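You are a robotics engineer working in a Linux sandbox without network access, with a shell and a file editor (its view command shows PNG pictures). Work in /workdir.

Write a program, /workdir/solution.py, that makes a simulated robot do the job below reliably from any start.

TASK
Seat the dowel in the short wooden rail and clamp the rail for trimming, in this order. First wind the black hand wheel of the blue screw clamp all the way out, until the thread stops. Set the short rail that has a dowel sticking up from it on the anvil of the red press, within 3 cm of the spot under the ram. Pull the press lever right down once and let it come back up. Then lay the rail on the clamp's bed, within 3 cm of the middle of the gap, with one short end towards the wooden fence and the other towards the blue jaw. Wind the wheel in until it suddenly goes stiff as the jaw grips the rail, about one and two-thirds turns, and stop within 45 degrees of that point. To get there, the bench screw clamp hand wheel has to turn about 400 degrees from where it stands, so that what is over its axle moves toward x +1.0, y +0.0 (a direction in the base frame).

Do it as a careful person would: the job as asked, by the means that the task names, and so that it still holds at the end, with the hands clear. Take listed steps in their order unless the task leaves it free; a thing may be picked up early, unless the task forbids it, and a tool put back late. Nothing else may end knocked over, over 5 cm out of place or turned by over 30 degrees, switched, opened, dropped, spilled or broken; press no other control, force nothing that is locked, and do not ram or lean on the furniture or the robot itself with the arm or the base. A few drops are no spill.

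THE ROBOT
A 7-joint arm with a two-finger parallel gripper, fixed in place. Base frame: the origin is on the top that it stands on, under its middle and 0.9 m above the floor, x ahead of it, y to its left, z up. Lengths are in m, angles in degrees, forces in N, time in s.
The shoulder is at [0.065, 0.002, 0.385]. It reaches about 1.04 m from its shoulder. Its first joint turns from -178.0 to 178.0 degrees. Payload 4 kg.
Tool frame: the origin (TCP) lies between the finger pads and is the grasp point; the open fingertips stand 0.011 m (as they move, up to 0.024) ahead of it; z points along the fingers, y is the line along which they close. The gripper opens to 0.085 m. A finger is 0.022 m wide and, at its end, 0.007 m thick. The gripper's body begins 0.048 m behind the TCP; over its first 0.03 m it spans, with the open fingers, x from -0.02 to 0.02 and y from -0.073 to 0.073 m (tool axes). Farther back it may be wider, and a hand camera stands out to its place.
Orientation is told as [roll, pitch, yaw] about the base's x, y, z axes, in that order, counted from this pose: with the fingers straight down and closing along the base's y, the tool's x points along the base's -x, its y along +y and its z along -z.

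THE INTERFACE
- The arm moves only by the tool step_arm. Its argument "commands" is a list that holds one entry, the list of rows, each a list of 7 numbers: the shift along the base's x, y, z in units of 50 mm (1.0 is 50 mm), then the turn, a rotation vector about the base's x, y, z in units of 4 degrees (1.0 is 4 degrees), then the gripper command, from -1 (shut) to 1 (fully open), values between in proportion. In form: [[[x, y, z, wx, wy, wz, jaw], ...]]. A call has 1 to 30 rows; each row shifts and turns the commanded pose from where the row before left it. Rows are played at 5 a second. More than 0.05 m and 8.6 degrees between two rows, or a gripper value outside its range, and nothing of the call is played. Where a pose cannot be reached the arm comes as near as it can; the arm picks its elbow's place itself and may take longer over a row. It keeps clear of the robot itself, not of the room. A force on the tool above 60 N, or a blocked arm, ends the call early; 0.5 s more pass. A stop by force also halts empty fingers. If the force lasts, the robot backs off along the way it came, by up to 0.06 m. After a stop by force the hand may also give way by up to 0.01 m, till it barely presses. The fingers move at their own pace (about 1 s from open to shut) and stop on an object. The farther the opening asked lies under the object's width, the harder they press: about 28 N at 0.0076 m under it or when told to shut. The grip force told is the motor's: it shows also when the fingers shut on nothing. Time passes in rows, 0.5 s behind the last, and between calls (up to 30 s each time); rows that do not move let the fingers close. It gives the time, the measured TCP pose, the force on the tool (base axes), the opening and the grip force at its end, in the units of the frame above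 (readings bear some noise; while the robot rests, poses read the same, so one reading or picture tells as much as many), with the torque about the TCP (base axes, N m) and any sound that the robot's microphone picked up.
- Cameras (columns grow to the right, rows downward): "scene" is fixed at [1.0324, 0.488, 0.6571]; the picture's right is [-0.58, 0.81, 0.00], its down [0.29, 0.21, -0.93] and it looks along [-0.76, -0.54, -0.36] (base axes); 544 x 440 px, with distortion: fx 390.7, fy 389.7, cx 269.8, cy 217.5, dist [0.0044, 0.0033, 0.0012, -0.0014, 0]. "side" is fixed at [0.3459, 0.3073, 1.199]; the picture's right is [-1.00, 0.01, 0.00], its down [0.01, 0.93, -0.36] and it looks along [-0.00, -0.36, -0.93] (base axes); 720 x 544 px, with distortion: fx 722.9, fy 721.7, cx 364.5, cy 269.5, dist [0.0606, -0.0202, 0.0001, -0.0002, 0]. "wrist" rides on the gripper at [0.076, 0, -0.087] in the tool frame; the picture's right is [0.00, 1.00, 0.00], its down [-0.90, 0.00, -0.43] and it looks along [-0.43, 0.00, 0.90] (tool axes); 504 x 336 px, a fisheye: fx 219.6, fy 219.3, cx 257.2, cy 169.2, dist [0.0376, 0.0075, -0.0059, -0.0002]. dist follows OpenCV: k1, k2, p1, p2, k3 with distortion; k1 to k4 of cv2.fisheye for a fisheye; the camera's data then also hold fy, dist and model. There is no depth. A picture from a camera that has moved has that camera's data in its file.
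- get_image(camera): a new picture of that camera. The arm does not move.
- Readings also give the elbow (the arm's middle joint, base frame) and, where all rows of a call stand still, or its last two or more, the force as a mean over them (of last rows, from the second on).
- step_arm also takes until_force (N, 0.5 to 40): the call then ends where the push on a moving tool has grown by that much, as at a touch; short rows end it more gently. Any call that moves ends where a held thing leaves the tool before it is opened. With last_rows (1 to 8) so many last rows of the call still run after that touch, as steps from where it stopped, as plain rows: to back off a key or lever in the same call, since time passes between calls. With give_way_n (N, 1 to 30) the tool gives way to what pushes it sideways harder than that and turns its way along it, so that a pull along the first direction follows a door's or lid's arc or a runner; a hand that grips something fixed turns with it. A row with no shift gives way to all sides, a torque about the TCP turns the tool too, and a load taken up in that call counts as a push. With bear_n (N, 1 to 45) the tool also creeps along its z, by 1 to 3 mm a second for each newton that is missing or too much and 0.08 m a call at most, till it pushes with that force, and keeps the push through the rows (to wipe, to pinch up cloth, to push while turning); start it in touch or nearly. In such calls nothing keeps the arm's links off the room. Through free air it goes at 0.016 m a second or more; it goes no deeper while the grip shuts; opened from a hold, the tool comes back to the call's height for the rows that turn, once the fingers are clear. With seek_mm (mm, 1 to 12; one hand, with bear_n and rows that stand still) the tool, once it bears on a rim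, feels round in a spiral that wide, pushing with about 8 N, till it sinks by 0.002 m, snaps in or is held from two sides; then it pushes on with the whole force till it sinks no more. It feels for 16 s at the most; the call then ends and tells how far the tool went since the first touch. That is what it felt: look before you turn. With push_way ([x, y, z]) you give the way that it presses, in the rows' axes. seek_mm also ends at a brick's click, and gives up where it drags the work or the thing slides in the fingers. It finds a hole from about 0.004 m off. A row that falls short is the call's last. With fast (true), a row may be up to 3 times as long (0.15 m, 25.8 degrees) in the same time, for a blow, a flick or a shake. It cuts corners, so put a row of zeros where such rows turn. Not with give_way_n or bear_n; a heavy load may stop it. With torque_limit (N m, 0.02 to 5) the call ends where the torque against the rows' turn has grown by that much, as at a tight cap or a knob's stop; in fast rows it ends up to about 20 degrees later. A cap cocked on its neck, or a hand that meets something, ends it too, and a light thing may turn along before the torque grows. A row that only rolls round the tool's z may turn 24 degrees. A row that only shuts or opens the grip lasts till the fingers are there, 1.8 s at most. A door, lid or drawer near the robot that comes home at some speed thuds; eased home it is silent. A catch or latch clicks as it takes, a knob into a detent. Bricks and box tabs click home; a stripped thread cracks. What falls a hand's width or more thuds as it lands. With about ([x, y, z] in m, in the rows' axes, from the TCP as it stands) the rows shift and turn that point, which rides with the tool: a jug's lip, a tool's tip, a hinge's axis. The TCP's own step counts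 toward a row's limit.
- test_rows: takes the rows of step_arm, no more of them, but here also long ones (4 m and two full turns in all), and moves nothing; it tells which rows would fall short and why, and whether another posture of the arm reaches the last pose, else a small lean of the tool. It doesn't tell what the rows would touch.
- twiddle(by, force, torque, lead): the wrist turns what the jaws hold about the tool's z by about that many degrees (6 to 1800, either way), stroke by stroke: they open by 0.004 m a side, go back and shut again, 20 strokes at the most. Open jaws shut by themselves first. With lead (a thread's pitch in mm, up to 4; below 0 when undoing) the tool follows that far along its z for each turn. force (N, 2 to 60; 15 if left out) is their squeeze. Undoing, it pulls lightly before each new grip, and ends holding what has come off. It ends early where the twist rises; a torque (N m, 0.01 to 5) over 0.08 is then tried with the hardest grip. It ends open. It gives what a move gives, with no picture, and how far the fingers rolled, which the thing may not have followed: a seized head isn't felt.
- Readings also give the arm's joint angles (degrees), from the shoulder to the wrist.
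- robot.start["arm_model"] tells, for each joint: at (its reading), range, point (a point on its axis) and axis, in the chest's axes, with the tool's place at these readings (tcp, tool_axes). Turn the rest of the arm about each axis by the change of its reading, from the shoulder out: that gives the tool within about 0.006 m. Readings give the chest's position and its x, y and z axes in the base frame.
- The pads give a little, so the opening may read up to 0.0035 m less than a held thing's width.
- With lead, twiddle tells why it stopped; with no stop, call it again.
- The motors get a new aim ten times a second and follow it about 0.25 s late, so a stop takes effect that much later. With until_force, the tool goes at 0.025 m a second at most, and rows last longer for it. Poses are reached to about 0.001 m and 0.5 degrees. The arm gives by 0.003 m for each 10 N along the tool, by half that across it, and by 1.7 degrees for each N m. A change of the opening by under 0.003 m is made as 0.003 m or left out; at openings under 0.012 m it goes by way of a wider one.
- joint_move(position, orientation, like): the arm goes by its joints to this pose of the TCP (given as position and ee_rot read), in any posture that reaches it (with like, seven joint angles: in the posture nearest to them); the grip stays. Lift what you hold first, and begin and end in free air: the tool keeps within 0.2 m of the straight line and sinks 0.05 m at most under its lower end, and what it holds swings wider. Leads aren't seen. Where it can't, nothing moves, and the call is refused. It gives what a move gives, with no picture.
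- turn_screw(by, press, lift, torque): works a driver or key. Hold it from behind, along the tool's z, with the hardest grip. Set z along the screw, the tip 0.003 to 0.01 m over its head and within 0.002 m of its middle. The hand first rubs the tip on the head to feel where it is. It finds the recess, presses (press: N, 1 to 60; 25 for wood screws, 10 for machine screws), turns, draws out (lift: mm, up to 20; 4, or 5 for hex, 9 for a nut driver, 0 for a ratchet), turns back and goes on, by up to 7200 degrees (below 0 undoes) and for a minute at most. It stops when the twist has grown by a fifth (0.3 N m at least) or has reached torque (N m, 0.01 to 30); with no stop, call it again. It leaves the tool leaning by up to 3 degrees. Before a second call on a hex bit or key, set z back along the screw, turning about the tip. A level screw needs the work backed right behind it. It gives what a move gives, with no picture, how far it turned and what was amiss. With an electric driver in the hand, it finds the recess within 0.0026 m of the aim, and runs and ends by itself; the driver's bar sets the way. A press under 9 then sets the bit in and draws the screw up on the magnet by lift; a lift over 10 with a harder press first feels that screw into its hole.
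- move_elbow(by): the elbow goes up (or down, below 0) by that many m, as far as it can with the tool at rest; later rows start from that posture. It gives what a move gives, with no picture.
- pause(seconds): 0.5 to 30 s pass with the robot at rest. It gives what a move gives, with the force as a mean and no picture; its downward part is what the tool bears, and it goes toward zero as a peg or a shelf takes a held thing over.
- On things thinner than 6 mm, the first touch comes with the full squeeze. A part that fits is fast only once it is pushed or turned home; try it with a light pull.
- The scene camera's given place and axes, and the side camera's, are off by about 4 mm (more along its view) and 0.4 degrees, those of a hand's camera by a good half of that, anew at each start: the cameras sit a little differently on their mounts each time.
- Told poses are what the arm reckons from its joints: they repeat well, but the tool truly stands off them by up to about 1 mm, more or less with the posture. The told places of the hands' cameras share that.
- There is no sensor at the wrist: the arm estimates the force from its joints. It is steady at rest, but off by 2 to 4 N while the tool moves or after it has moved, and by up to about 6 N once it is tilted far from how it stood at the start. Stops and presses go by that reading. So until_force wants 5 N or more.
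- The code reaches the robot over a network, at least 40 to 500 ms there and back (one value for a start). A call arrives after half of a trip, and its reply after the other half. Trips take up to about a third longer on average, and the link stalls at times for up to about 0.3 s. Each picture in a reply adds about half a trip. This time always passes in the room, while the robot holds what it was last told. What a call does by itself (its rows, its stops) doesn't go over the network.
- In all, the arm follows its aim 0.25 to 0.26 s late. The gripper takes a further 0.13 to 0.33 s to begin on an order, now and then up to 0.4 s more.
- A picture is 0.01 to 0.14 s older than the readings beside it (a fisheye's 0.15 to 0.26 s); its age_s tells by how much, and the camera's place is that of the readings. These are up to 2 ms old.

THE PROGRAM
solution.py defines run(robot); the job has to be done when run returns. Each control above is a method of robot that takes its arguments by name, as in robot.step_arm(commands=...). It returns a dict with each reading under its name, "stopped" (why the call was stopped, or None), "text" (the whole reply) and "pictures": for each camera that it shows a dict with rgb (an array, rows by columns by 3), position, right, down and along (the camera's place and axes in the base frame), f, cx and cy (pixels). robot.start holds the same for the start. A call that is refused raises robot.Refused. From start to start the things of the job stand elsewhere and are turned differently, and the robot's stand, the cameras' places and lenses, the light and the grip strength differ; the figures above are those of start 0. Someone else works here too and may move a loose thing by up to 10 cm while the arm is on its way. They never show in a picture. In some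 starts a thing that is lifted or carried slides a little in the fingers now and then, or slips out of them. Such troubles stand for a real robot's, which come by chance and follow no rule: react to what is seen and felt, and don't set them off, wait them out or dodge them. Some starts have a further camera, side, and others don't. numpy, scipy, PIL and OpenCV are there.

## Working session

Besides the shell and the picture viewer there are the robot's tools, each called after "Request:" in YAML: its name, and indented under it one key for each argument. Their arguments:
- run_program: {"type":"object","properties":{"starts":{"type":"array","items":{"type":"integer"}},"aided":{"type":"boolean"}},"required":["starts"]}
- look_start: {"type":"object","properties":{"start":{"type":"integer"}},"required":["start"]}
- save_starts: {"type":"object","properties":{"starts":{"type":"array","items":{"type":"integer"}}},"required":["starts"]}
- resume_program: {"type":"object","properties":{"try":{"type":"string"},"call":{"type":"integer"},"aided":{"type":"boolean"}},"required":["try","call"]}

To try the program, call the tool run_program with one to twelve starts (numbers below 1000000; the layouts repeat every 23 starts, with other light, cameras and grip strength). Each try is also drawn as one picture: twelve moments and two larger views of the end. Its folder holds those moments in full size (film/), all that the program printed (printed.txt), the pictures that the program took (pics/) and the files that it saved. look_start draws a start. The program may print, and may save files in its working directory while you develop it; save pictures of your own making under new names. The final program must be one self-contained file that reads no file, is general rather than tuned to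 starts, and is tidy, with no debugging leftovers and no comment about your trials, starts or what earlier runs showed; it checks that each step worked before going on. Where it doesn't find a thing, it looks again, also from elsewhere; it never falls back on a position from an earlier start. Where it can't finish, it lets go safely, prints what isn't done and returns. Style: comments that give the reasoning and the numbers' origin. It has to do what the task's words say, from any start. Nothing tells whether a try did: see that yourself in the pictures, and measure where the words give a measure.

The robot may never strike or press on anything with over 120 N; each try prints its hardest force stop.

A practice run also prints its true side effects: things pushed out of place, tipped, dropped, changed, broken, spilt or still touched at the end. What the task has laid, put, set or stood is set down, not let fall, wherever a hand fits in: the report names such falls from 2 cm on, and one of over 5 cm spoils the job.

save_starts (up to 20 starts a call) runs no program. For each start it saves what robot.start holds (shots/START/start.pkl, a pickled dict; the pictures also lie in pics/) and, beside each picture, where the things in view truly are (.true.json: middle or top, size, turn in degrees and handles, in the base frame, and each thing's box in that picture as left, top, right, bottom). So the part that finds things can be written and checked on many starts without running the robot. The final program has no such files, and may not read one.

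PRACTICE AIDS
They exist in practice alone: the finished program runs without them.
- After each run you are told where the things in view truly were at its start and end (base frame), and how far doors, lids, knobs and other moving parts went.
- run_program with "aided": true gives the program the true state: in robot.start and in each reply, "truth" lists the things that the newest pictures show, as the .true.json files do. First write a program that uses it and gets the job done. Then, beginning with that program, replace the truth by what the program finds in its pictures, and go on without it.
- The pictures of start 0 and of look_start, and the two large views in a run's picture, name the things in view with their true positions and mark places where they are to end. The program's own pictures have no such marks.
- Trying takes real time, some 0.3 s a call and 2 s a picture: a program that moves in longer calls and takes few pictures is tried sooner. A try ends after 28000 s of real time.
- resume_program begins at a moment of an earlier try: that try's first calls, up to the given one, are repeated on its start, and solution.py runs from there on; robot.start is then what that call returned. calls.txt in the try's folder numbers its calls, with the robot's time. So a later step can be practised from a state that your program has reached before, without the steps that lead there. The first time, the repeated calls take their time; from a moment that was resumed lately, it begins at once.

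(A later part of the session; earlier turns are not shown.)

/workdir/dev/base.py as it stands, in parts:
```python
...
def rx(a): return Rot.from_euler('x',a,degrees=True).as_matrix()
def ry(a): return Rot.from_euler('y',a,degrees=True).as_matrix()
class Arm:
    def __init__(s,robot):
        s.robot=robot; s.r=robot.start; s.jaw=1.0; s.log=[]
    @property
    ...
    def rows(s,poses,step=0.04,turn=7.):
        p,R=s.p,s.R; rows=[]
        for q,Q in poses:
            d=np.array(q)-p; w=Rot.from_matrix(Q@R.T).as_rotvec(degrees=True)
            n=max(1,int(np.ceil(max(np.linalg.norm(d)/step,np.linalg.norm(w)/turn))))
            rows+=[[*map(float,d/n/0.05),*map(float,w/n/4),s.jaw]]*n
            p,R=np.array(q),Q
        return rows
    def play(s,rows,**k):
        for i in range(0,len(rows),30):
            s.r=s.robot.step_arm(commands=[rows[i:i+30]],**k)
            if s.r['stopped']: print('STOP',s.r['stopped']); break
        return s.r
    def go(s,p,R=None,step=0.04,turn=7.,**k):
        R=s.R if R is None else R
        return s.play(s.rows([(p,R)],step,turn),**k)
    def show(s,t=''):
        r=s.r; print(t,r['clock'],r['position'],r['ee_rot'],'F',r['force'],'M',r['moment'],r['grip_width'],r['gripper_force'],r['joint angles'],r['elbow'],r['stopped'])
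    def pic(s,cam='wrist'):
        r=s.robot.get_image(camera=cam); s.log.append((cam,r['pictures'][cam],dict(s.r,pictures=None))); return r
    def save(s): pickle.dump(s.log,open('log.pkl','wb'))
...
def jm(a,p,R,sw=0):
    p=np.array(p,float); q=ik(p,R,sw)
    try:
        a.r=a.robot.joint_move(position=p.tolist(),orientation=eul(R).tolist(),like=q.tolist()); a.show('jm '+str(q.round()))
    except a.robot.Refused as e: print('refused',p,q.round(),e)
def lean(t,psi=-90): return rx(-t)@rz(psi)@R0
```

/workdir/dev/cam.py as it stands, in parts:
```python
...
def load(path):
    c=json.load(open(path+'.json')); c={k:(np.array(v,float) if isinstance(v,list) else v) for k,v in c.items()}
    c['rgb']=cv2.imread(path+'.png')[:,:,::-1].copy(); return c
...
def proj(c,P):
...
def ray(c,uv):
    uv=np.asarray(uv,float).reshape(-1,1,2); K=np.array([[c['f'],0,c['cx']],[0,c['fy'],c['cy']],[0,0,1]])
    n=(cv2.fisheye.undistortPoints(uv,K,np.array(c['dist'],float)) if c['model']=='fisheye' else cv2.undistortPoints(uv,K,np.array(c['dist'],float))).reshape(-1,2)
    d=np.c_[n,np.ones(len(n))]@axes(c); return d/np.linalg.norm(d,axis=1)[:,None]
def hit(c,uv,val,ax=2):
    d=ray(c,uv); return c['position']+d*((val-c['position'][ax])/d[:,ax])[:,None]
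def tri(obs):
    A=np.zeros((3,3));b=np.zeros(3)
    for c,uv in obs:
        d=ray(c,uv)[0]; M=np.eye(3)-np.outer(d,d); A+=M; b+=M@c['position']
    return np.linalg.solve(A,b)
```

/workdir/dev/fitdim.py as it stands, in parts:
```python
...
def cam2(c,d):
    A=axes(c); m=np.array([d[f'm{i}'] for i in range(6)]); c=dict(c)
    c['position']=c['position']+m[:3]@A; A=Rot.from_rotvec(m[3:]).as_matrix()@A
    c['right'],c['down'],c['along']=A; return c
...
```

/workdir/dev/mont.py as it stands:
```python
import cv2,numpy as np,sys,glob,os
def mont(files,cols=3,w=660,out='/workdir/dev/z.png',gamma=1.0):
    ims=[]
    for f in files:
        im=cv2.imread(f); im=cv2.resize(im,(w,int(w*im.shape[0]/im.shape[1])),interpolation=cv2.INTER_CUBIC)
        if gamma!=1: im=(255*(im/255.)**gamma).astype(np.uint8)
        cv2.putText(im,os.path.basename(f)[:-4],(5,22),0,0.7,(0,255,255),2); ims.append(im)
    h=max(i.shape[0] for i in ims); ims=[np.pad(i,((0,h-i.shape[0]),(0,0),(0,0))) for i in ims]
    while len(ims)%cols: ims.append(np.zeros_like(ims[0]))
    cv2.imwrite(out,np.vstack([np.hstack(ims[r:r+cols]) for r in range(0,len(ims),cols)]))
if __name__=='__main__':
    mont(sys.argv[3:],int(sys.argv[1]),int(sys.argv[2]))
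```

```bash
cd /workdir; sed -E 's/\[[-0-9., ]+\] \[[-0-9., ]+\] (None|stopped)/\1/; s/\(.tarted dowel[^)]*\)//' runs/006_start0/printed.txt | cut -c1-210; cd dev; python3 mont.py 4 504 $(ls ../runs/006_start0/pics/*{wrist,scene}.png | sort | tail -n +3)
```

```text
jm [ 46.  33.  -0. 125.  19.  34.  27.] 7.0 [0.2997, 0.1691, 0.1445] [0.1, -14.8, -89.8] F [-2.3, -0.1, 0.5] M [0.09, -0.22, 0.17] 0.0853 0.1 None
at 8.5 [0.3006, 0.1434, 0.0473] [-0.1, -14.9, -90.3] F [-1.2, 0.7, 0.3] M [-0.12, -0.08, 0.28] 0.0853 0.0 None
grip 10.5 [0.2997, 0.1439, 0.0477] [0.0, -15.2, -90.4] F [-3.3, -0.8, 0.5] M [-0.02, -0.02, 0.03] 0.0704 27.7 None
 0 10 11.5 [0.3005, 0.1439, 0.0479] [-10.5, -15.1, -87.3] F [-3.6, -0.5, 1.0] M [-0.21, -0.12, -0.31] 0.0704 27.3 None
 0 20 12.5 [0.3017, 0.1442, 0.0478] [-20.7, -13.8, -84.7] F [-5.0, 0.7, 1.5] M [-0.1, -0.18, -0.09] 0.0704 26.9 None
 0 30 13.5 [0.3028, 0.1443, 0.0475] [-30.8, -12.7, -82.3] F [-5.4, -0.6, 3.6] M [0.1, -0.19, -0.14] 0.0704 27.1 None
 0 40 14.5 [0.3036, 0.1446, 0.0469] [-41.3, -11.4, -80.0] F [-6.3, -0.3, 5.2] M [0.19, -0.43, -0.26] 0.0704 26.7 None
 0 50 15.5 [0.3044, 0.1448, 0.0462] [-50.9, -9.5, -78.2] F [-5.9, -0.7, 5.1] M [0.26, -0.38, 0.07] 0.0701 27.0 None
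 0 60 16.5 [0.3051, 0.1451, 0.0454] [-60.8, -7.4, -76.7] F [-6.0, -0.5, 6.6] M [0.22, -0.23, -0.13] 0.0701 26.5 None
   truth [('p hand wheel', 342.0, [0.297, 0.144, 0.043]), , (' press lever', -0.0, [0.551, -0.165, 0.348]), ('beech dowel', 0.0, [0.474, -0.128, 0.037]), ('el press ram', -0.0, [0.6, -0.12, 0.22])]
back 20.6 [0.302, 0.1444, 0.046] [0.4, -14.7, -90.6] F [-0.1, -0.6, -0.5] M [0.16, -0.24, 0.09] 0.0849 0.1 None
grip 22.5 [0.2997, 0.1445, 0.0456] [0.0, -14.7, -90.4] F [-4.7, 2.4, 0.8] M [0.04, -0.12, 0.18] 0.0698 27.8 None
 1 10 23.5 [0.3003, 0.1447, 0.0459] [-10.4, -15.0, -87.5] F [-5.6, 0.3, -3.3] M [0.15, -0.29, -0.12] 0.0698 28.0 None
 1 20 24.5 [0.301, 0.145, 0.0459] [-20.8, -14.1, -84.8] F [-4.8, 0.7, -9.9] M [-0.02, -0.24, -0.22] 0.0698 27.8 None
 1 30 25.5 [0.3017, 0.1454, 0.0459] [-30.5, -12.9, -82.5] F [-7.5, -0.1, -11.0] M [0.01, -0.25, -0.31] 0.0698 27.1 None
 1 40 26.5 [0.3025, 0.1456, 0.0453] [-41.1, -11.3, -80.2] F [-9.9, 0.5, -13.4] M [-0.06, -0.3, -0.37] 0.0698 27.0 None
 1 50 27.4 [0.303, 0.1459, 0.0451] [-50.9, -9.5, -78.4] F [-11.4, 1.0, -15.1] M [0.01, -0.33, -0.5] 0.0698 27.5 None
 1 60 28.4 [0.3035, 0.1459, 0.0443] [-60.9, -7.3, -76.9] F [-15.1, -2.9, -15.2] M [0.28, -0.4, -0.83] 0.0698 27.9 None
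   truth [('p hand wheel', 284.3, [0.299, 0.145, 0.045]), , (' press lever', -0.0, [0.551, -0.165, 0.348]), ('beech dowel', 0.0, [0.474, -0.128, 0.037]), ('el press ram', -0.0, [0.6, -0.12, 0.22])]
back 32.3 [0.3066, 0.1461, 0.0548] [0.5, -14.8, -90.5] F [-4.6, -0.1, -0.4] M [0.04, -0.33, 0.03] 0.0853 0.4 None
grip 34.4 [0.3001, 0.1476, 0.0543] [-0.5, -15.1, -89.8] F [-18.8, 4.0, 1.3] M [0.34, 0.17, 0.18] 0.0707 27.8 None
 2 tl 37.4 [0.3077, 0.1493, 0.0466] [-60.7, -7.8, -76.7] F [-12.7, 4.3, 8.2] M [0.0, -0.4, -0.33] 0.0701 24.8 None
   truth [('p hand wheel', 253.5, [0.301, 0.146, 0.045]), , (' press lever', -0.0, [0.551, -0.165, 0.348]), ('beech dowel', 0.0, [0.474, -0.128, 0.037]), ('el press ram', -0.0, [0.6, -0.12, 0.22])]
back 41.7 [0.3058, 0.146, 0.0458] [0.1, -14.2, -90.4] F [-0.7, -0.3, 0.4] M [0.06, -0.2, 0.08] 0.0853 0.0 None
grip 43.6 [0.2998, 0.1464, 0.0465] [-0.1, -14.4, -90.2] F [-13.2, 5.3, 1.4] M [0.26, -0.09, -0.16] 0.0716 27.3 None
 3 tl 46.6 [0.3038, 0.1485, 0.0443] [-61.3, -7.4, -76.6] F [-14.4, 3.2, 0.7] M [-0.21, -0.23, -0.51] 0.0716 27.3 None
   truth [('p hand wheel', 204.4, [0.303, 0.147, 0.043]), , (' press lever', -0.0, [0.551, -0.165, 0.348]), ('beech dowel', 0.0, [0.474, -0.128, 0.037]), ('el press ram', -0.0, [0.6, -0.12, 0.22])]
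back 50.7 [0.3068, 0.1476, 0.0478] [1.0, -14.7, -90.4] F [-3.2, -0.6, -0.1] M [0.23, -0.13, -0.17] 0.0853 1.3 None
grip 52.6 [0.2996, 0.1487, 0.0488] [0.2, -15.0, -90.3] F [-16.8, 4.7, 3.2] M [0.14, -0.05, -0.22] 0.0716 27.7 None
 4 tl 55.6 [0.3059, 0.1505, 0.0454] [-61.0, -7.5, -76.7] F [-15.0, 2.9, 9.6] M [0.22, -0.28, -0.58] 0.0716 27.2 None
   truth [('p hand wheel', 177.1, [0.303, 0.147, 0.042]), , (' press lever', -0.0, [0.551, -0.165, 0.348]), ('beech dowel', 0.0, [0.474, -0.128, 0.037]), ('el press ram', -0.0, [0.6, -0.12, 0.22])]
back 59.9 [0.3065, 0.1486, 0.0465] [0.6, -14.0, -90.1] F [-4.0, -0.8, 0.1] M [0.02, -0.27, -0.05] 0.0853 0.3 None
grip 61.8 [0.2995, 0.15, 0.046] [-0.2, -14.3, -89.8] F [-16.2, 4.5, 1.4] M [0.08, -0.11, -0.08] 0.0698 28.2 None
 5 tl 64.9 [0.3035, 0.1514, 0.0443] [-61.0, -7.4, -76.5] F [-17.5, 2.3, 1.8] M [0.57, -0.33, -0.44] 0.0698 27.3 None
   truth [('p hand wheel', 163.9, [0.303, 0.148, 0.041]), , (' press lever', -0.0, [0.551, -0.165, 0.348]), ('beech dowel', 0.0, [0.474, -0.128, 0.037]), ('el press ram', -0.0, [0.6, -0.12, 0.22])]
back 69.5 [0.3074, 0.1495, 0.0486] [0.5, -14.7, -90.4] F [-5.1, -2.2, 0.3] M [-0.05, -0.16, 0.05] 0.0853 0.5 None
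grip 71.6 [0.3, 0.151, 0.0501] [-0.3, -14.8, -90.0] F [-21.4, 4.3, 6.7] M [0.16, -0.15, -0.25] 0.0704 27.6 None
 6 10 72.6 [0.3013, 0.1517, 0.0498] [-10.3, -15.1, -87.3] F [-19.6, 2.3, 12.4] M [0.22, -0.13, 0.05] 0.0704 27.3 None
 6 20 73.5 [0.3028, 0.1515, 0.0494] [-20.5, -14.3, -84.9] F [-17.6, 1.6, 19.9] M [-0.09, -0.13, -0.13] 0.0704 27.8 None
 6 30 74.5 [0.3041, 0.1518, 0.049] [-31.1, -13.0, -82.4] F [-14.6, 0.8, 23.9] M [-0.12, 0.03, -0.33] 0.0704 27.7 None
 6 40 75.5 [0.3051, 0.1521, 0.0479] [-41.1, -11.4, -80.4] F [-12.6, -0.6, 27.7] M [-0.23, -0.1, -0.29] 0.0704 27.9 None
 6 50 76.5 [0.3061, 0.1524, 0.0468] [-51.1, -9.8, -78.3] F [-10.7, -1.8, 31.7] M [0.01, -0.03, -0.36] 0.0704 27.1 None
 6 60 77.5 [0.3069, 0.1526, 0.0459] [-60.6, -7.6, -77.0] F [-5.3, -3.9, 31.3] M [-0.42, 0.08, -0.54] 0.0704 27.0 None
   truth [('p hand wheel', 139.8, [0.303, 0.148, 0.04]), , (' press lever', -0.0, [0.551, -0.165, 0.348]), ('beech dowel', 0.0, [0.474, -0.128, 0.037]), ('el press ram', -0.0, [0.6, -0.12, 0.22])]
back 82.3 [0.3019, 0.1542, 0.0361] [-0.1, -13.6, -89.8] F [-1.0, -0.4, 0.5] M [0.12, -0.23, -0.03] 0.0853 0.1 None
   truth [('p hand wheel', 167.8, [0.303, 0.148, 0.041]), , (' press lever', -0.0, [0.551, -0.165, 0.348]), ('beech dowel', 0.0, [0.474, -0.128, 0.037]), ('el press ram', -0.0, [0.6, -0.12, 0.22])]
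jm [ 12.  39.   0. 111.  43.  46.  43.] 85.7 [0.4744, -0.0634, 0.1704] [0.0, -30.0, -89.9] F [-1.8, -0.3, 0.0] M [0.16, -0.15, -0.04] 0.0853 0.0 None
rail 88.3 [0.4745, -0.0929, 0.0208] [-0.1, -30.0, -90.3] F [-1.6, -0.4, 0.0] M [0.01, -0.2, 0.04] 0.0772 0.1 None
grip 90.5 [0.4734, -0.0927, 0.0219] [-0.1, -30.0, -90.2] F [-1.9, -0.3, 0.0] M [0.02, -0.08, -0.14] 0.0601 27.4 None
lift 91.9 [0.4753, -0.0929, 0.0628] [0.3, -29.9, -90.1] F [-0.5, -0.1, -3.1] M [-0.17, -0.16, 0.01] 0.0601 27.4 None
front 93.8 [0.5993, -0.0455, 0.0622] [0.0, -30.0, -90.0] F [-1.1, -0.9, -0.9] M [-0.05, -0.19, -0.03] 0.0601 27.0 None
in 95.0 [0.6, -0.0843, 0.0636] [0.1, -29.9, -90.0] F [-1.3, -0.4, -1.0] M [0.18, 0.0, -0.24] 0.0601 27.8 None
STOP stopped in row 5: the force on the tool changed by as much as was asked; the commanded pose now lies on the row's line, as far along as the tool got
down 96.9 [0.6005, -0.0848, 0.0518] [-0.1, -30.0, -89.9] F [-1.3, 0.2, 0.6] M [0.2, -0.19, -0.02] 0.0601 27.8 stopped in row 5: the force on the tool changed by as much as was asked; the commanded pose now lies
clock: 96.9
position: [0.6005, -0.0848, 0.0518]
ee_rot: [-0.1, -30.0, -89.9]
force: [-1.3, 0.2, 0.6]
moment: [0.2, -0.19, -0.02]
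grip_width: 0.0601
gripper_force: 27.8
joint angles: [6.9, 62.1, -0.7, 84.4, 43.8, 46.9, 48.5]
elbow: [0.43, 0.0388, 0.5819]
joints allow a turn about the tool's z of: [300.0, -140.0]
chest position: [0.0, 0.0, 0.3847]
chest axes: [[1.0, 0.0, 0.0], [0.0, 1.0, 0.0], [0.0, 0.0, 1.0]]
stopped in row 5: the force on the tool changed by as much as was asked; the commanded pose now lies on the row's line, as far along as the tool got
   truth [('p hand wheel', 167.8, [0.303, 0.148, 0.041]), , (' press lever', -0.0, [0.551, -0.165, 0.348]), ('beech dowel', 0.0, [0.601, -0.12, 0.067]), ('el press ram', -0.0, [0.6, -0.12, 0.22])]
jm [ 9. 21. -0. 64. 10. 97. 82.] 103.8 [0.5195, 0.0199, 0.5003] [0.1, -10.2, -90.0] F [-0.9, 0.9, -0.1] M [0.0, -0.05, -0.19] 0.0853 0.1 None
ball 107.8 [0.5503, -0.1769, 0.4401] [-0.5, -10.0, -90.0] F [-0.1, 0.2, 0.1] M [0.11, -0.03, 0.15] 0.0853 0.0 None
grip 109.7 [0.5494, -0.1776, 0.4382] [-0.5, -9.9, -90.0] F [-2.8, 0.0, 0.1] M [0.1, -0.17, 0.25] 0.0313 21.5 None
lever 10 111.1 [0.5497, -0.1428, 0.44] [0.1, -10.6, -90.3] F [-4.0, -3.8, -1.0] M [-0.09, -0.37, -0.12] 0.0313 21.0 None
lever 20 112.3 [0.5494, -0.1043, 0.4361] [0.0, -10.3, -90.2] F [-5.2, -5.7, -1.0] M [0.02, -0.6, -0.08] 0.0313 20.8 None
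lever 30 113.5 [0.5499, -0.0684, 0.4259] [0.0, -9.5, -90.0] F [-6.3, -6.9, 0.1] M [0.21, -0.21, -0.12] 0.0307 20.6 None
lever 40 114.7 [0.55, -0.0365, 0.409] [0.4, -9.9, -89.8] F [-4.8, -7.0, 0.7] M [0.07, -0.27, 0.1] 0.0316 16.4 None
   truth [('p hand wheel', 167.8, [0.303, 0.148, 0.041]), , (' press lever', 36.2, [0.551, -0.093, 0.334]), ('el press ram', 0.0203, [0.6, -0.12, 0.2]), ('beech dowel', 0.0, [0.601, -0.12, 0.067])]
lever 44 115.8 [0.5496, -0.0234, 0.4007] [-0.2, -10.1, -90.0] F [-7.7, -7.0, 0.6] M [-0.03, -0.59, -0.12] 0.0316 14.4 None
lever 48 116.8 [0.5498, -0.0113, 0.3922] [0.0, -10.0, -89.9] F [-10.0, -5.1, 1.0] M [0.29, -0.59, 0.11] 0.0316 14.0 None
lever 52 117.8 [0.5499, 0.0006, 0.3831] [0.1, -10.0, -89.8] F [-10.8, -3.1, 2.7] M [0.0, -0.58, 0.13] 0.0319 14.3 None
lever 56 118.7 [0.5503, 0.0105, 0.3746] [0.4, -10.0, -89.8] F [-11.6, -1.6, 10.7] M [0.05, -0.67, 0.05] 0.0319 14.4 None
lever 60 119.7 [0.552, 0.0177, 0.3669] [0.9, -9.8, -90.5] F [-10.9, -3.9, 24.3] M [0.21, -0.45, 0.19] 0.0329 12.7 None
   truth [('p hand wheel', 167.8, [0.303, 0.148, 0.041]), , (' press lever', 52.2, [0.551, -0.066, 0.314]), ('el press ram', 0.0292, [0.6, -0.12, 0.191]), ('beech dowel', 0.0009, [0.601, -0.12, 0.066])]
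lever 64 120.8 [0.5518, 0.0325, 0.3507] [0.2, -10.4, -89.9] F [-7.2, 5.1, 30.3] M [-0.31, -0.27, -0.09] 0.0335 11.9 None
lever 68 121.8 [0.5518, 0.0427, 0.3383] [0.2, -10.1, -89.7] F [-5.6, 15.8, 36.6] M [-0.73, -0.24, -0.04] 0.0335 11.9 None
   truth [('p hand wheel', 167.8, [0.303, 0.148, 0.041]), , (' press lever', 61.0, [0.551, -0.054, 0.301]), ('el press ram', 0.0342, [0.6, -0.12, 0.186]), ('beech dowel', 0.0058, [0.601, -0.12, 0.061])]
up 125.6 [0.5495, -0.1842, 0.4339] [-0.4, -9.1, -90.0] F [-3.2, 8.0, 24.5] M [0.27, -0.11, 0.06] 0.0316 20.0 None
   truth [('p hand wheel', 167.8, [0.303, 0.148, 0.041]), , (' press lever', -0.0, [0.551, -0.165, 0.348]), ('el press ram', 0.0, [0.6, -0.12, 0.22]), ('beech dowel', 0.0059, [0.601, -0.12, 0.061])]
```

View /workdir/dev/z.png

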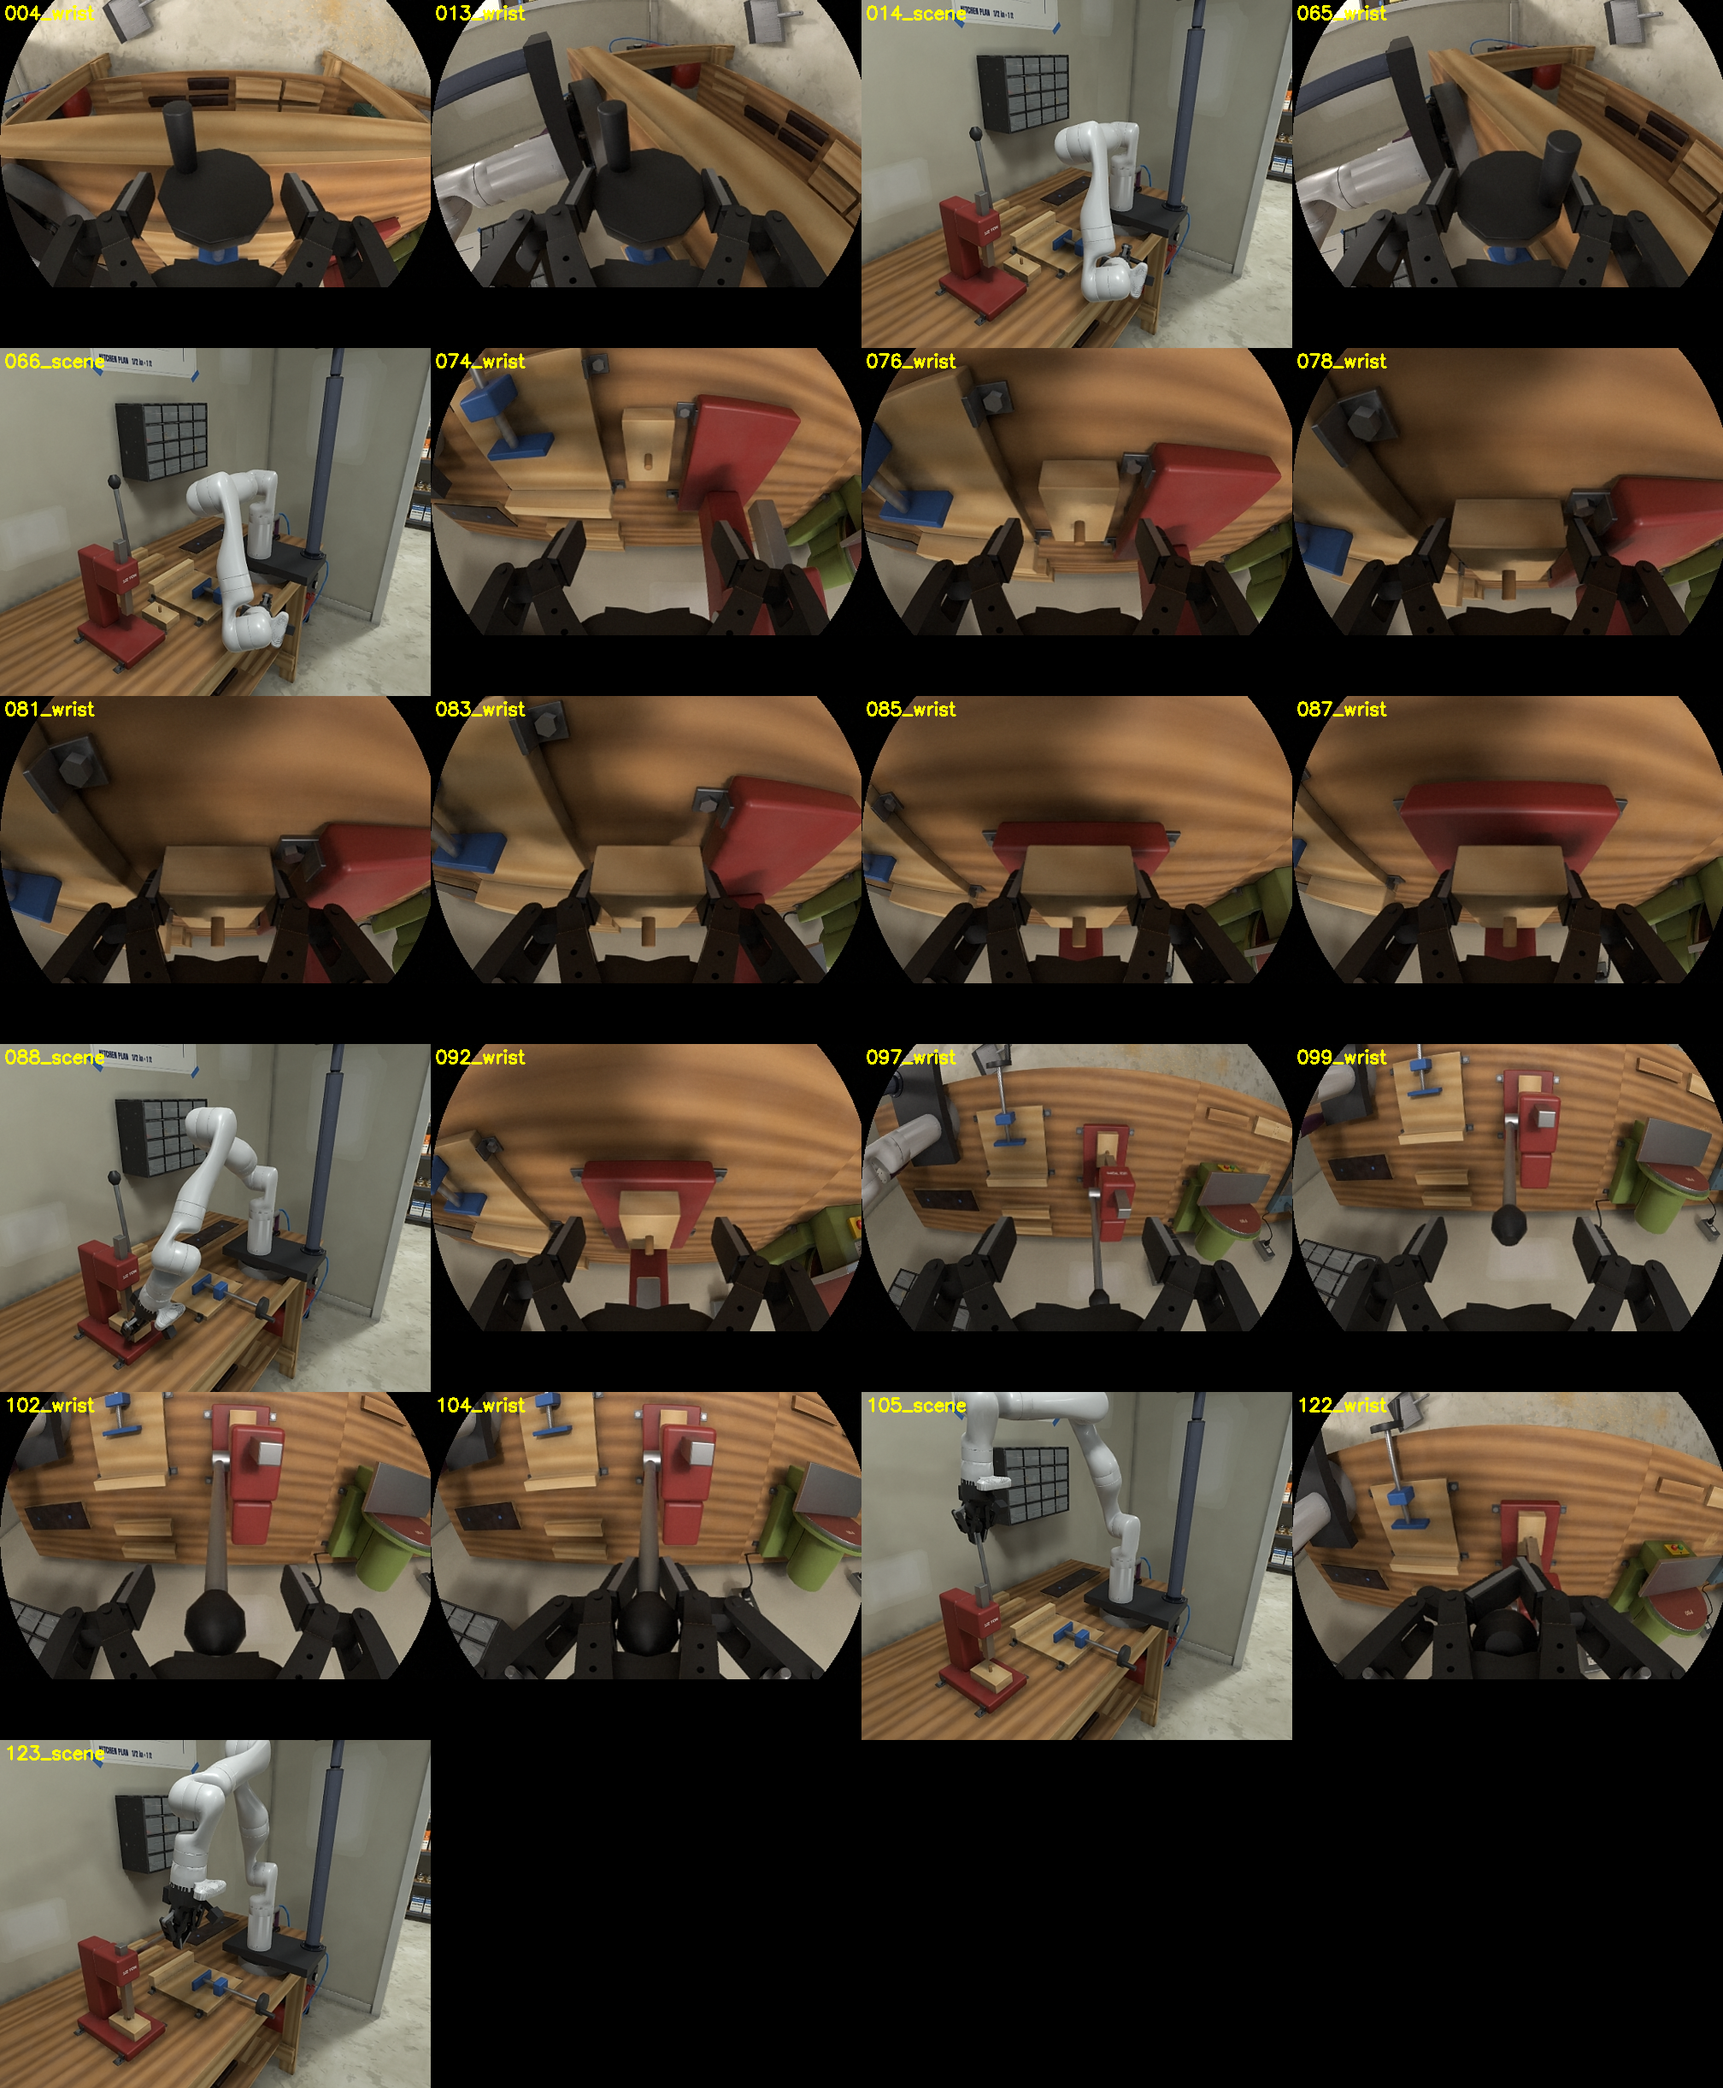

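```bash
cd /workdir/dev; python3 - <<'E'
from fitdim import *
d=pickle.load(open('dims.pkl','rb'))
L=lambda n,r='006':cam2(load(f'../runs/{r}_start0/pics/{n}_wrist'),d)
def blob(c,seed):
    g=c['rgb'].max(2); m=(g<55).astype(np.uint8); m=cv2.morphologyEx(m,cv2.MORPH_OPEN,cv2.getStructuringElement(cv2.MORPH_ELLIPSE,(17,17)))
    n,l,st,ce=cv2.connectedComponentsWithStats(m); i=l[seed[1],seed[0]]; return ce[i],st[i]
c=L('099'); print(blob(c,(254,213)))
ims=[cv2.resize((255*(L(n,r)['rgb'][y:y+150,x:x+150,::-1]/255.)**.6).astype(np.uint8),None,fx=4,fy=4,interpolation=cv2.INTER_CUBIC) for n,r,x,y in [('099','006',180,130),('102','006',180,180),('097','006',200,186),('004','006',180,140),('053','005',180,100),('092','006',180,140)]]
cv2.imwrite('z.png',np.vstack([np.hstack(ims[:3]),np.hstack(ims[3:])]))
E
```

```text
(array([253.4393, 211.3259]), array([ 234,  188,   40,   48, 1482], dtype=int32))
```

View /workdir/dev/z.png

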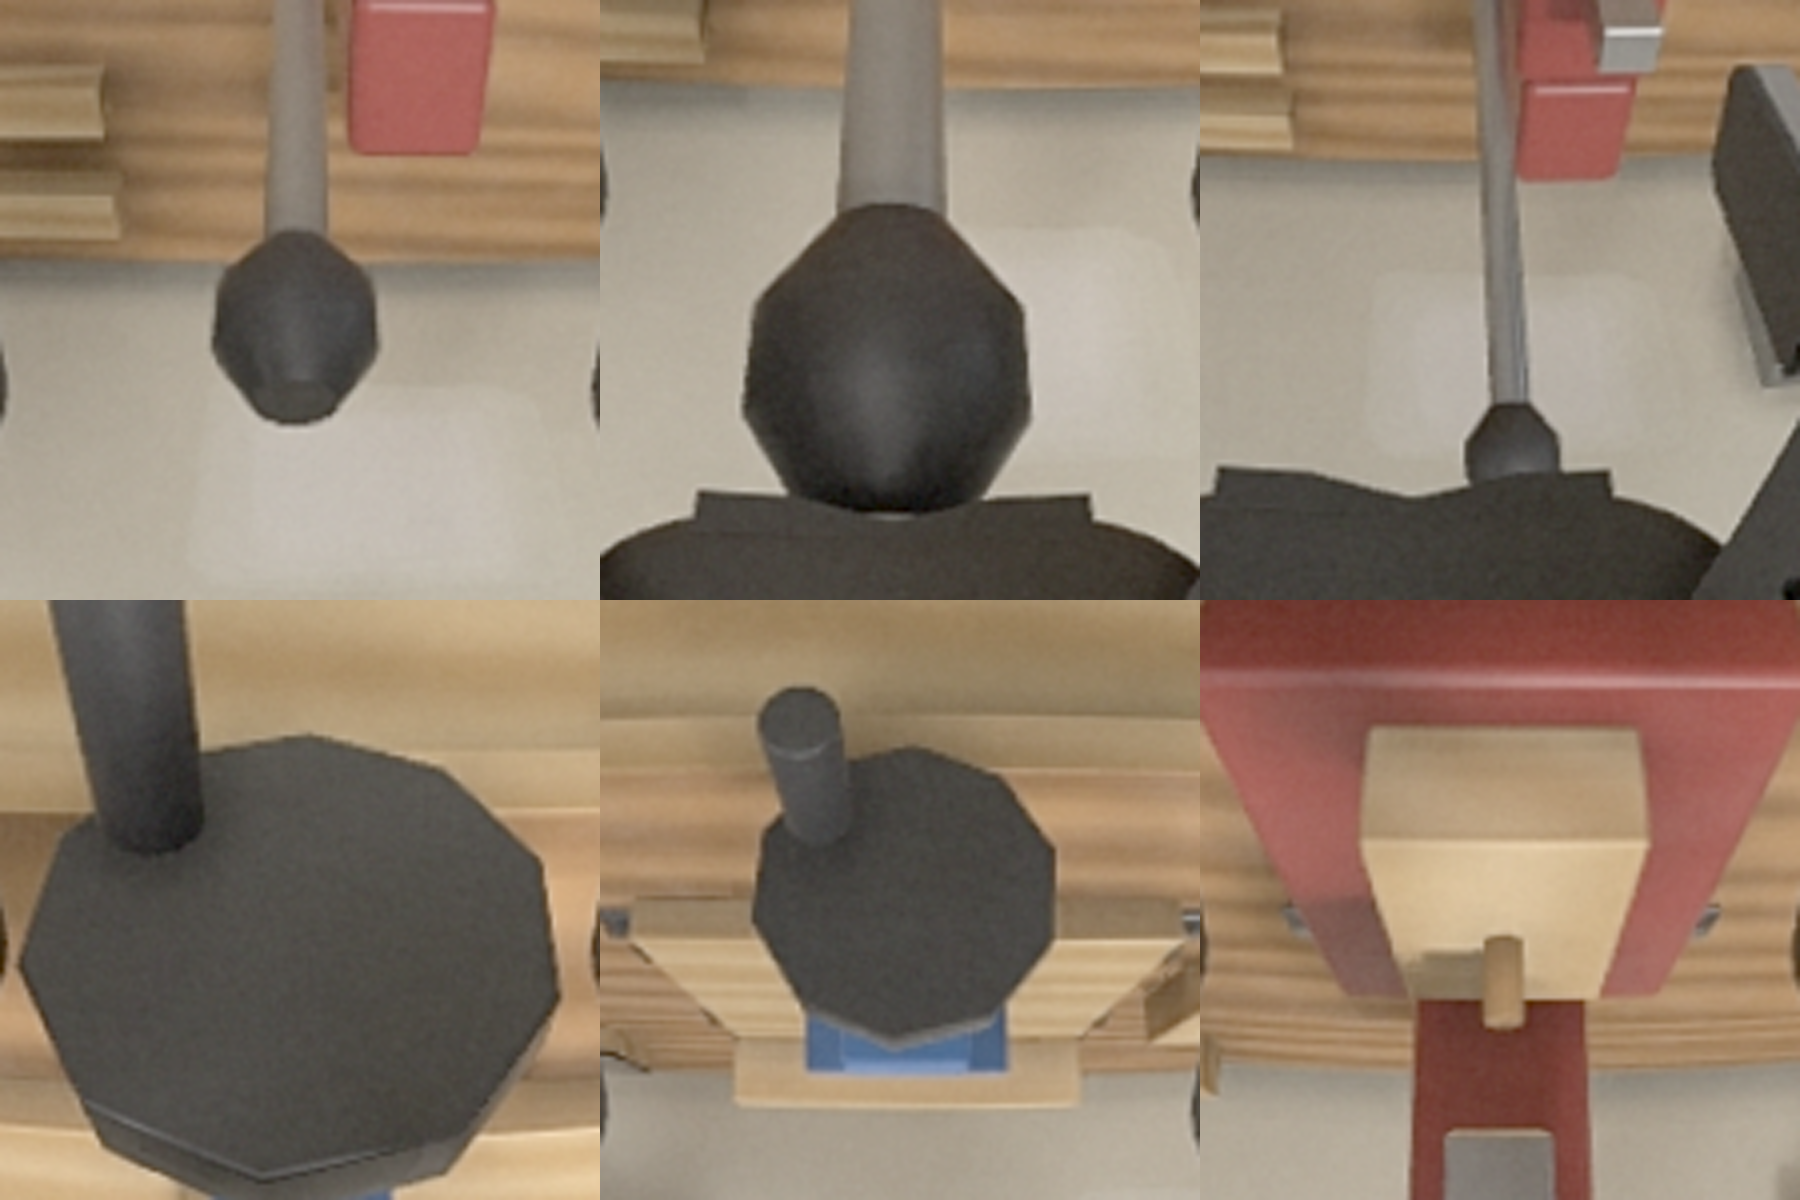

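```bash
cd /workdir/dev; python3 - <<'E'
from fitdim import *
d=pickle.load(open('dims.pkl','rb'))
L=lambda n,r='006':cam2(load(f'../runs/{r}_start0/pics/{n}_wrist'),d)
o=[(L('099'),(253.5,211.3)),(L('102'),(251.6,272)),(L('097'),(277.9,299.4))]
b=tri(o);print(b,np.linalg.norm(b[1:]-[-.15,.23]),np.degrees(np.arctan2(b[1]+.15,b[2]-.23)))
for (c,u),w in zip(o,(41,70,23.5)):
    r=ray(c,[(u[0]-w/2,u[1]),(u[0]+w/2,u[1])]); print(np.linalg.norm(b-c['position'])*np.linalg.norm(r[0]-r[1]),proj(c,b))
c=L('053','005'); print(hit(c,[(180+(x-600)/4-.4,100+(y-600)/4-.4) for x,y in[(910,745),(999,777),(1055,850),(1054,937),(995,1010),(898,1038),(800,1000),(752,915),(765,830)]],0.146,1)-[.3,.146,.042])
c=L('092'); print('dowel',hit(c,[(180+(1503-1200)/4-.4,140+(y-600)/4-.4) for y in(935,1028)],-.115,1),hit(c,[(180+(x-1200)/4-.4,235) for x in(1484,1523)],-.12,1))
c=L('004','005'); print('edge',hit(c,[(250,55),(300,57)],0))
c=L('007','005'); print('edge',hit(c,[(250,74),(300,74)],0))
c=L('011','005'); print('edge',hit(c,[(252,21)],0))
c=L('045','005'); s=2016/1932
print('tab',hit(c,[((x*s)/2,(y*s-1344)/2) for x,y in[(345,1380),(397,1379),(398,1427),(348,1429),(371,1403),(573,1515),(620,1516),(618,1563),(575,1562),(546,1795),(548,1820),(428,1763),(428,1788)]],.003))
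E
cd /workdir; python3 - <<'E'
s=open('dev/base.py').read()
s=s.replace("s.robot=robot; s.r=robot.start;","s.robot=robot; s.r=robot.start; s.cp=s.p; s.cR=s.R;")
s=s.replace("p,R=s.p,s.R; rows=[]","p,R=s.cp,s.cR; rows=[]")
s=s.replace("""            if s.r['stopped']: print('STOP',s.r['stopped']); break
""","""            if s.r['stopped']: print('STOP',s.r['stopped']); s.cp,s.cR=s.p,s.R; break
            for w in rows[i:i+30]:
                s.cp=s.cp+0.05*np.array(w[:3]); s.cR=Rot.from_rotvec(4*np.array(w[3:6]),degrees=True).as_matrix()@s.cR
""")
s=s.replace("R=s.R if R is None else R","R=s.cR if R is None else R")
s=s.replace("a.show('jm '+str(q.round()))","a.cp,a.cR=p,R; a.show('jm '+str(q.round()))")
s=s.replace("r['joint angles'],r['elbow'],r['stopped'])","r['joint angles'] if t[:2] in ('jm','ba') else '')").replace("def show(s,t=''):","def show(s,t=''):\n        t=str(t)")
open('dev/base.py','w').write(s)
E
```

```text
[ 0.5501 -0.1835  0.4606] 0.2330697499535439 -8.270316151958395
0.032154129700022925 [253.796  211.3621]
0.03254407197722192 [251.8986 271.043 ]
0.031135991492694512 [277.6141 299.7089]
[[ 0.0015  0.     -0.035 ]
 [ 0.0227  0.     -0.0266]
 [ 0.035   0.     -0.008 ]
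 [ 0.0338  0.      0.0128]
 [ 0.0201  0.      0.0293]
 [-0.0008  0.      0.0354]
 [-0.0221  0.      0.0273]
 [-0.0338  0.      0.008 ]
 [-0.0321  0.     -0.0127]]
dowel [[ 0.6007 -0.115   0.0598]
 [ 0.6008 -0.115   0.0838]] [[ 0.596  -0.12    0.0705]
 [ 0.6057 -0.12    0.0705]]
edge [[0.3654 0.1161 0.    ]
 [0.4932 0.1145 0.    ]]
edge [[0.4403 0.1183 0.    ]
 [0.53   0.1204 0.    ]]
edge [[0.3368 0.1177 0.    ]]
tab [[ 0.4094 -0.0035  0.003 ]
 [ 0.4322 -0.005   0.003 ]
 [ 0.432  -0.0256  0.003 ]
 [ 0.4098 -0.025   0.003 ]
 [ 0.4206 -0.0145  0.003 ]
 [ 0.5077 -0.0642  0.003 ]
 [ 0.5294 -0.0638  0.003 ]
 [ 0.5309 -0.0863  0.003 ]
 [ 0.5101 -0.0862  0.003 ]
 [ 0.5078 -0.2441  0.003 ]
 [ 0.5116 -0.272   0.003 ]
 [ 0.4334 -0.214   0.003 ]
 [ 0.4313 -0.2375  0.003 ]]
```

```bash
cd /workdir; cat dev/base.py > solution.py; cat >> solution.py <<'E'
def run(robot):
    a=Arm(robot)
    def tr(keys=('wheel',)):
        r=robot.get_image(camera='wrist' if keys==('wheel',) else 'scene')
        print('   truth',[(t['name'][-12:],t.get('now'),t.get('centre')) for t in r['truth'] if any(k in t['name'] for k in keys)])
    def jaw(j):
        a.jaw=j; a.play([[0,0,0,0,0,0,j]])
    beta=15
    def wp(phi,th):
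        R=ry(phi)@lean(beta); c=np.array([0.3,0.138+0.004+0.008*(400-th)/360,0.042])
        return c-0.005*R[:,2],R
    def wind(th,sg,n,fine,lim):
        p0,p1=(-4,68) if sg<0 else (68,-4)
        p,R=wp(30,th)
        jm(a,p-0.1*R[:,2],R); a.go(p,R,step=0.025); a.show('at')
        ph=30
        for k in range(n):
            a.play(a.rows([wp(x,th) for x in np.linspace(ph,p0,10)[1:]],turn=8.4)); a.show('back')
            jaw(-1); a.show('grip'); tr()
            if k in fine:
                for d in range(6,73,6):
                    a.play(a.rows([wp(p0-sg*d,th+sg*d)])); a.show(f' {k} {d}'); ph=p0-sg*d
                    if k==n-1: tr()
                    if abs(a.r['moment'][1])>lim or a.r['stopped']: break
            else:
                a.play(a.rows([wp(p0-sg*d,th+sg*d) for d in range(6,73,6)]),torque_limit=0.5); a.show(f' {k} tl'); ph=p1
            tr(); th+=sg*72
            jaw(1)
        a.go(a.cp-0.12*a.cR[:,2]); tr()
    wind(400,-1,6,(1,5),1.5)
    # rail
    R=lean(30); g=np.array([0.474,-0.128+0.035,0.021])
    a.jaw=0.8
    jm(a,g+[0,0.03,0.15],R); a.go(g+[0,0.02,0.05],R); a.go(g,R,step=0.02); a.show('rail')
    jaw(-1); a.show('grip')
    a.go(g+[0,0,0.042],R,step=0.02); a.show('lift')
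    g=np.array([0.6,-0.12+0.035,0.051])
    a.go(g+[0,0.04,0.012],R,step=0.025)
    a.go(g+[0,0,0.012],R,step=0.02); a.show('in')
    a.go(g+[0,0,-0.006],R,step=0.004,until_force=6); a.show('down')
    jaw(1); a.go(g+[0,0.07,0.05],R)
    # lever
    K=('dowel',)
    piv=np.array([0.55,-0.15,0.23]); ball=lambda t: piv+rx(-t)@[0,-0.0335,0.2306]
    a.go([0.55,0.05,0.2]); jm(a,[0.52,0.02,0.53],lean(10))
    L=lambda t:(ball(t)+0.0*lean(10)[:,2],lean(10))
    a.go(ball(0)+[0,0.02,0.07],L(0)[1]); a.go(*L(0),step=0.025); a.show('ball'); a.pic()
    jaw(-1); a.show('grip'); a.pic()
    t=0
    while t<110:
        t+=10 if t<40 else 4
        a.play(a.rows([L(t-2),L(t)],step=0.02)); F=np.array(a.r['force']); u=(ball(t)-piv)/0.233; tg=np.cross([-1,0,0],u)
        a.show(f'lever {t} ft {-F@tg:.1f} fr {F@u:.1f}')
        if t in(40,60,72) or t>=80: tr(K)
        if a.r['stopped'] or np.linalg.norm(a.r['force'])>50: break
    a.pic(); a.pic('scene')
    a.play(a.rows([L(x) for x in np.linspace(t,0,15)[1:]])); a.show('up'); a.pic()
    jaw(1); a.go(a.cp+[0,0.02,0.07]); tr(K)
    a.go([0.55,0.05,0.5]); jm(a,g+[0,0.1,0.08],R); a.pic()
    a.go(g+[0,0.03,0.03]); a.go(g,step=0.02); jaw(-1); a.go(g+[0,0,0.01]); a.pic()
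    g=np.array([0.47,-0.14+0.035,0.021]); a.go([0.47,-0.085,0.061],step=0.03); a.go(g+[0,0,0.01],step=0.02); a.go(g-[0,0,0.006],step=0.004,until_force=6); a.show('down')
    jaw(0.8); a.go(g+[0,0.02,0.07]); a.go([0.47,-0.13,0.1],lean(0)); a.pic(); a.go([0.47,-0.14,0.02],step=0.02); a.show('ba'); jaw(-1); a.pic()
    a.go([0.47,-0.158,0.048],step=0.02); a.pic(); a.go([0.4,-0.158,0.048],step=0.02); a.pic(); a.go([0.3,-0.158,0.048],step=0.02); a.show('ba'); a.pic()
    a.go([0.3,-0.158,0.032],step=0.004,until_force=6); a.show('down'); jaw(1); a.go([0.3,-0.14,0.13]); a.pic(); a.go([0.33,0.0,0.2]); a.pic()
    wind(0,1,9,(1,7,8),2.0)
    a.go([0.33,0.05,0.2],lean(0)); a.pic()
    a.save()
E
```

```text
(no output)
```

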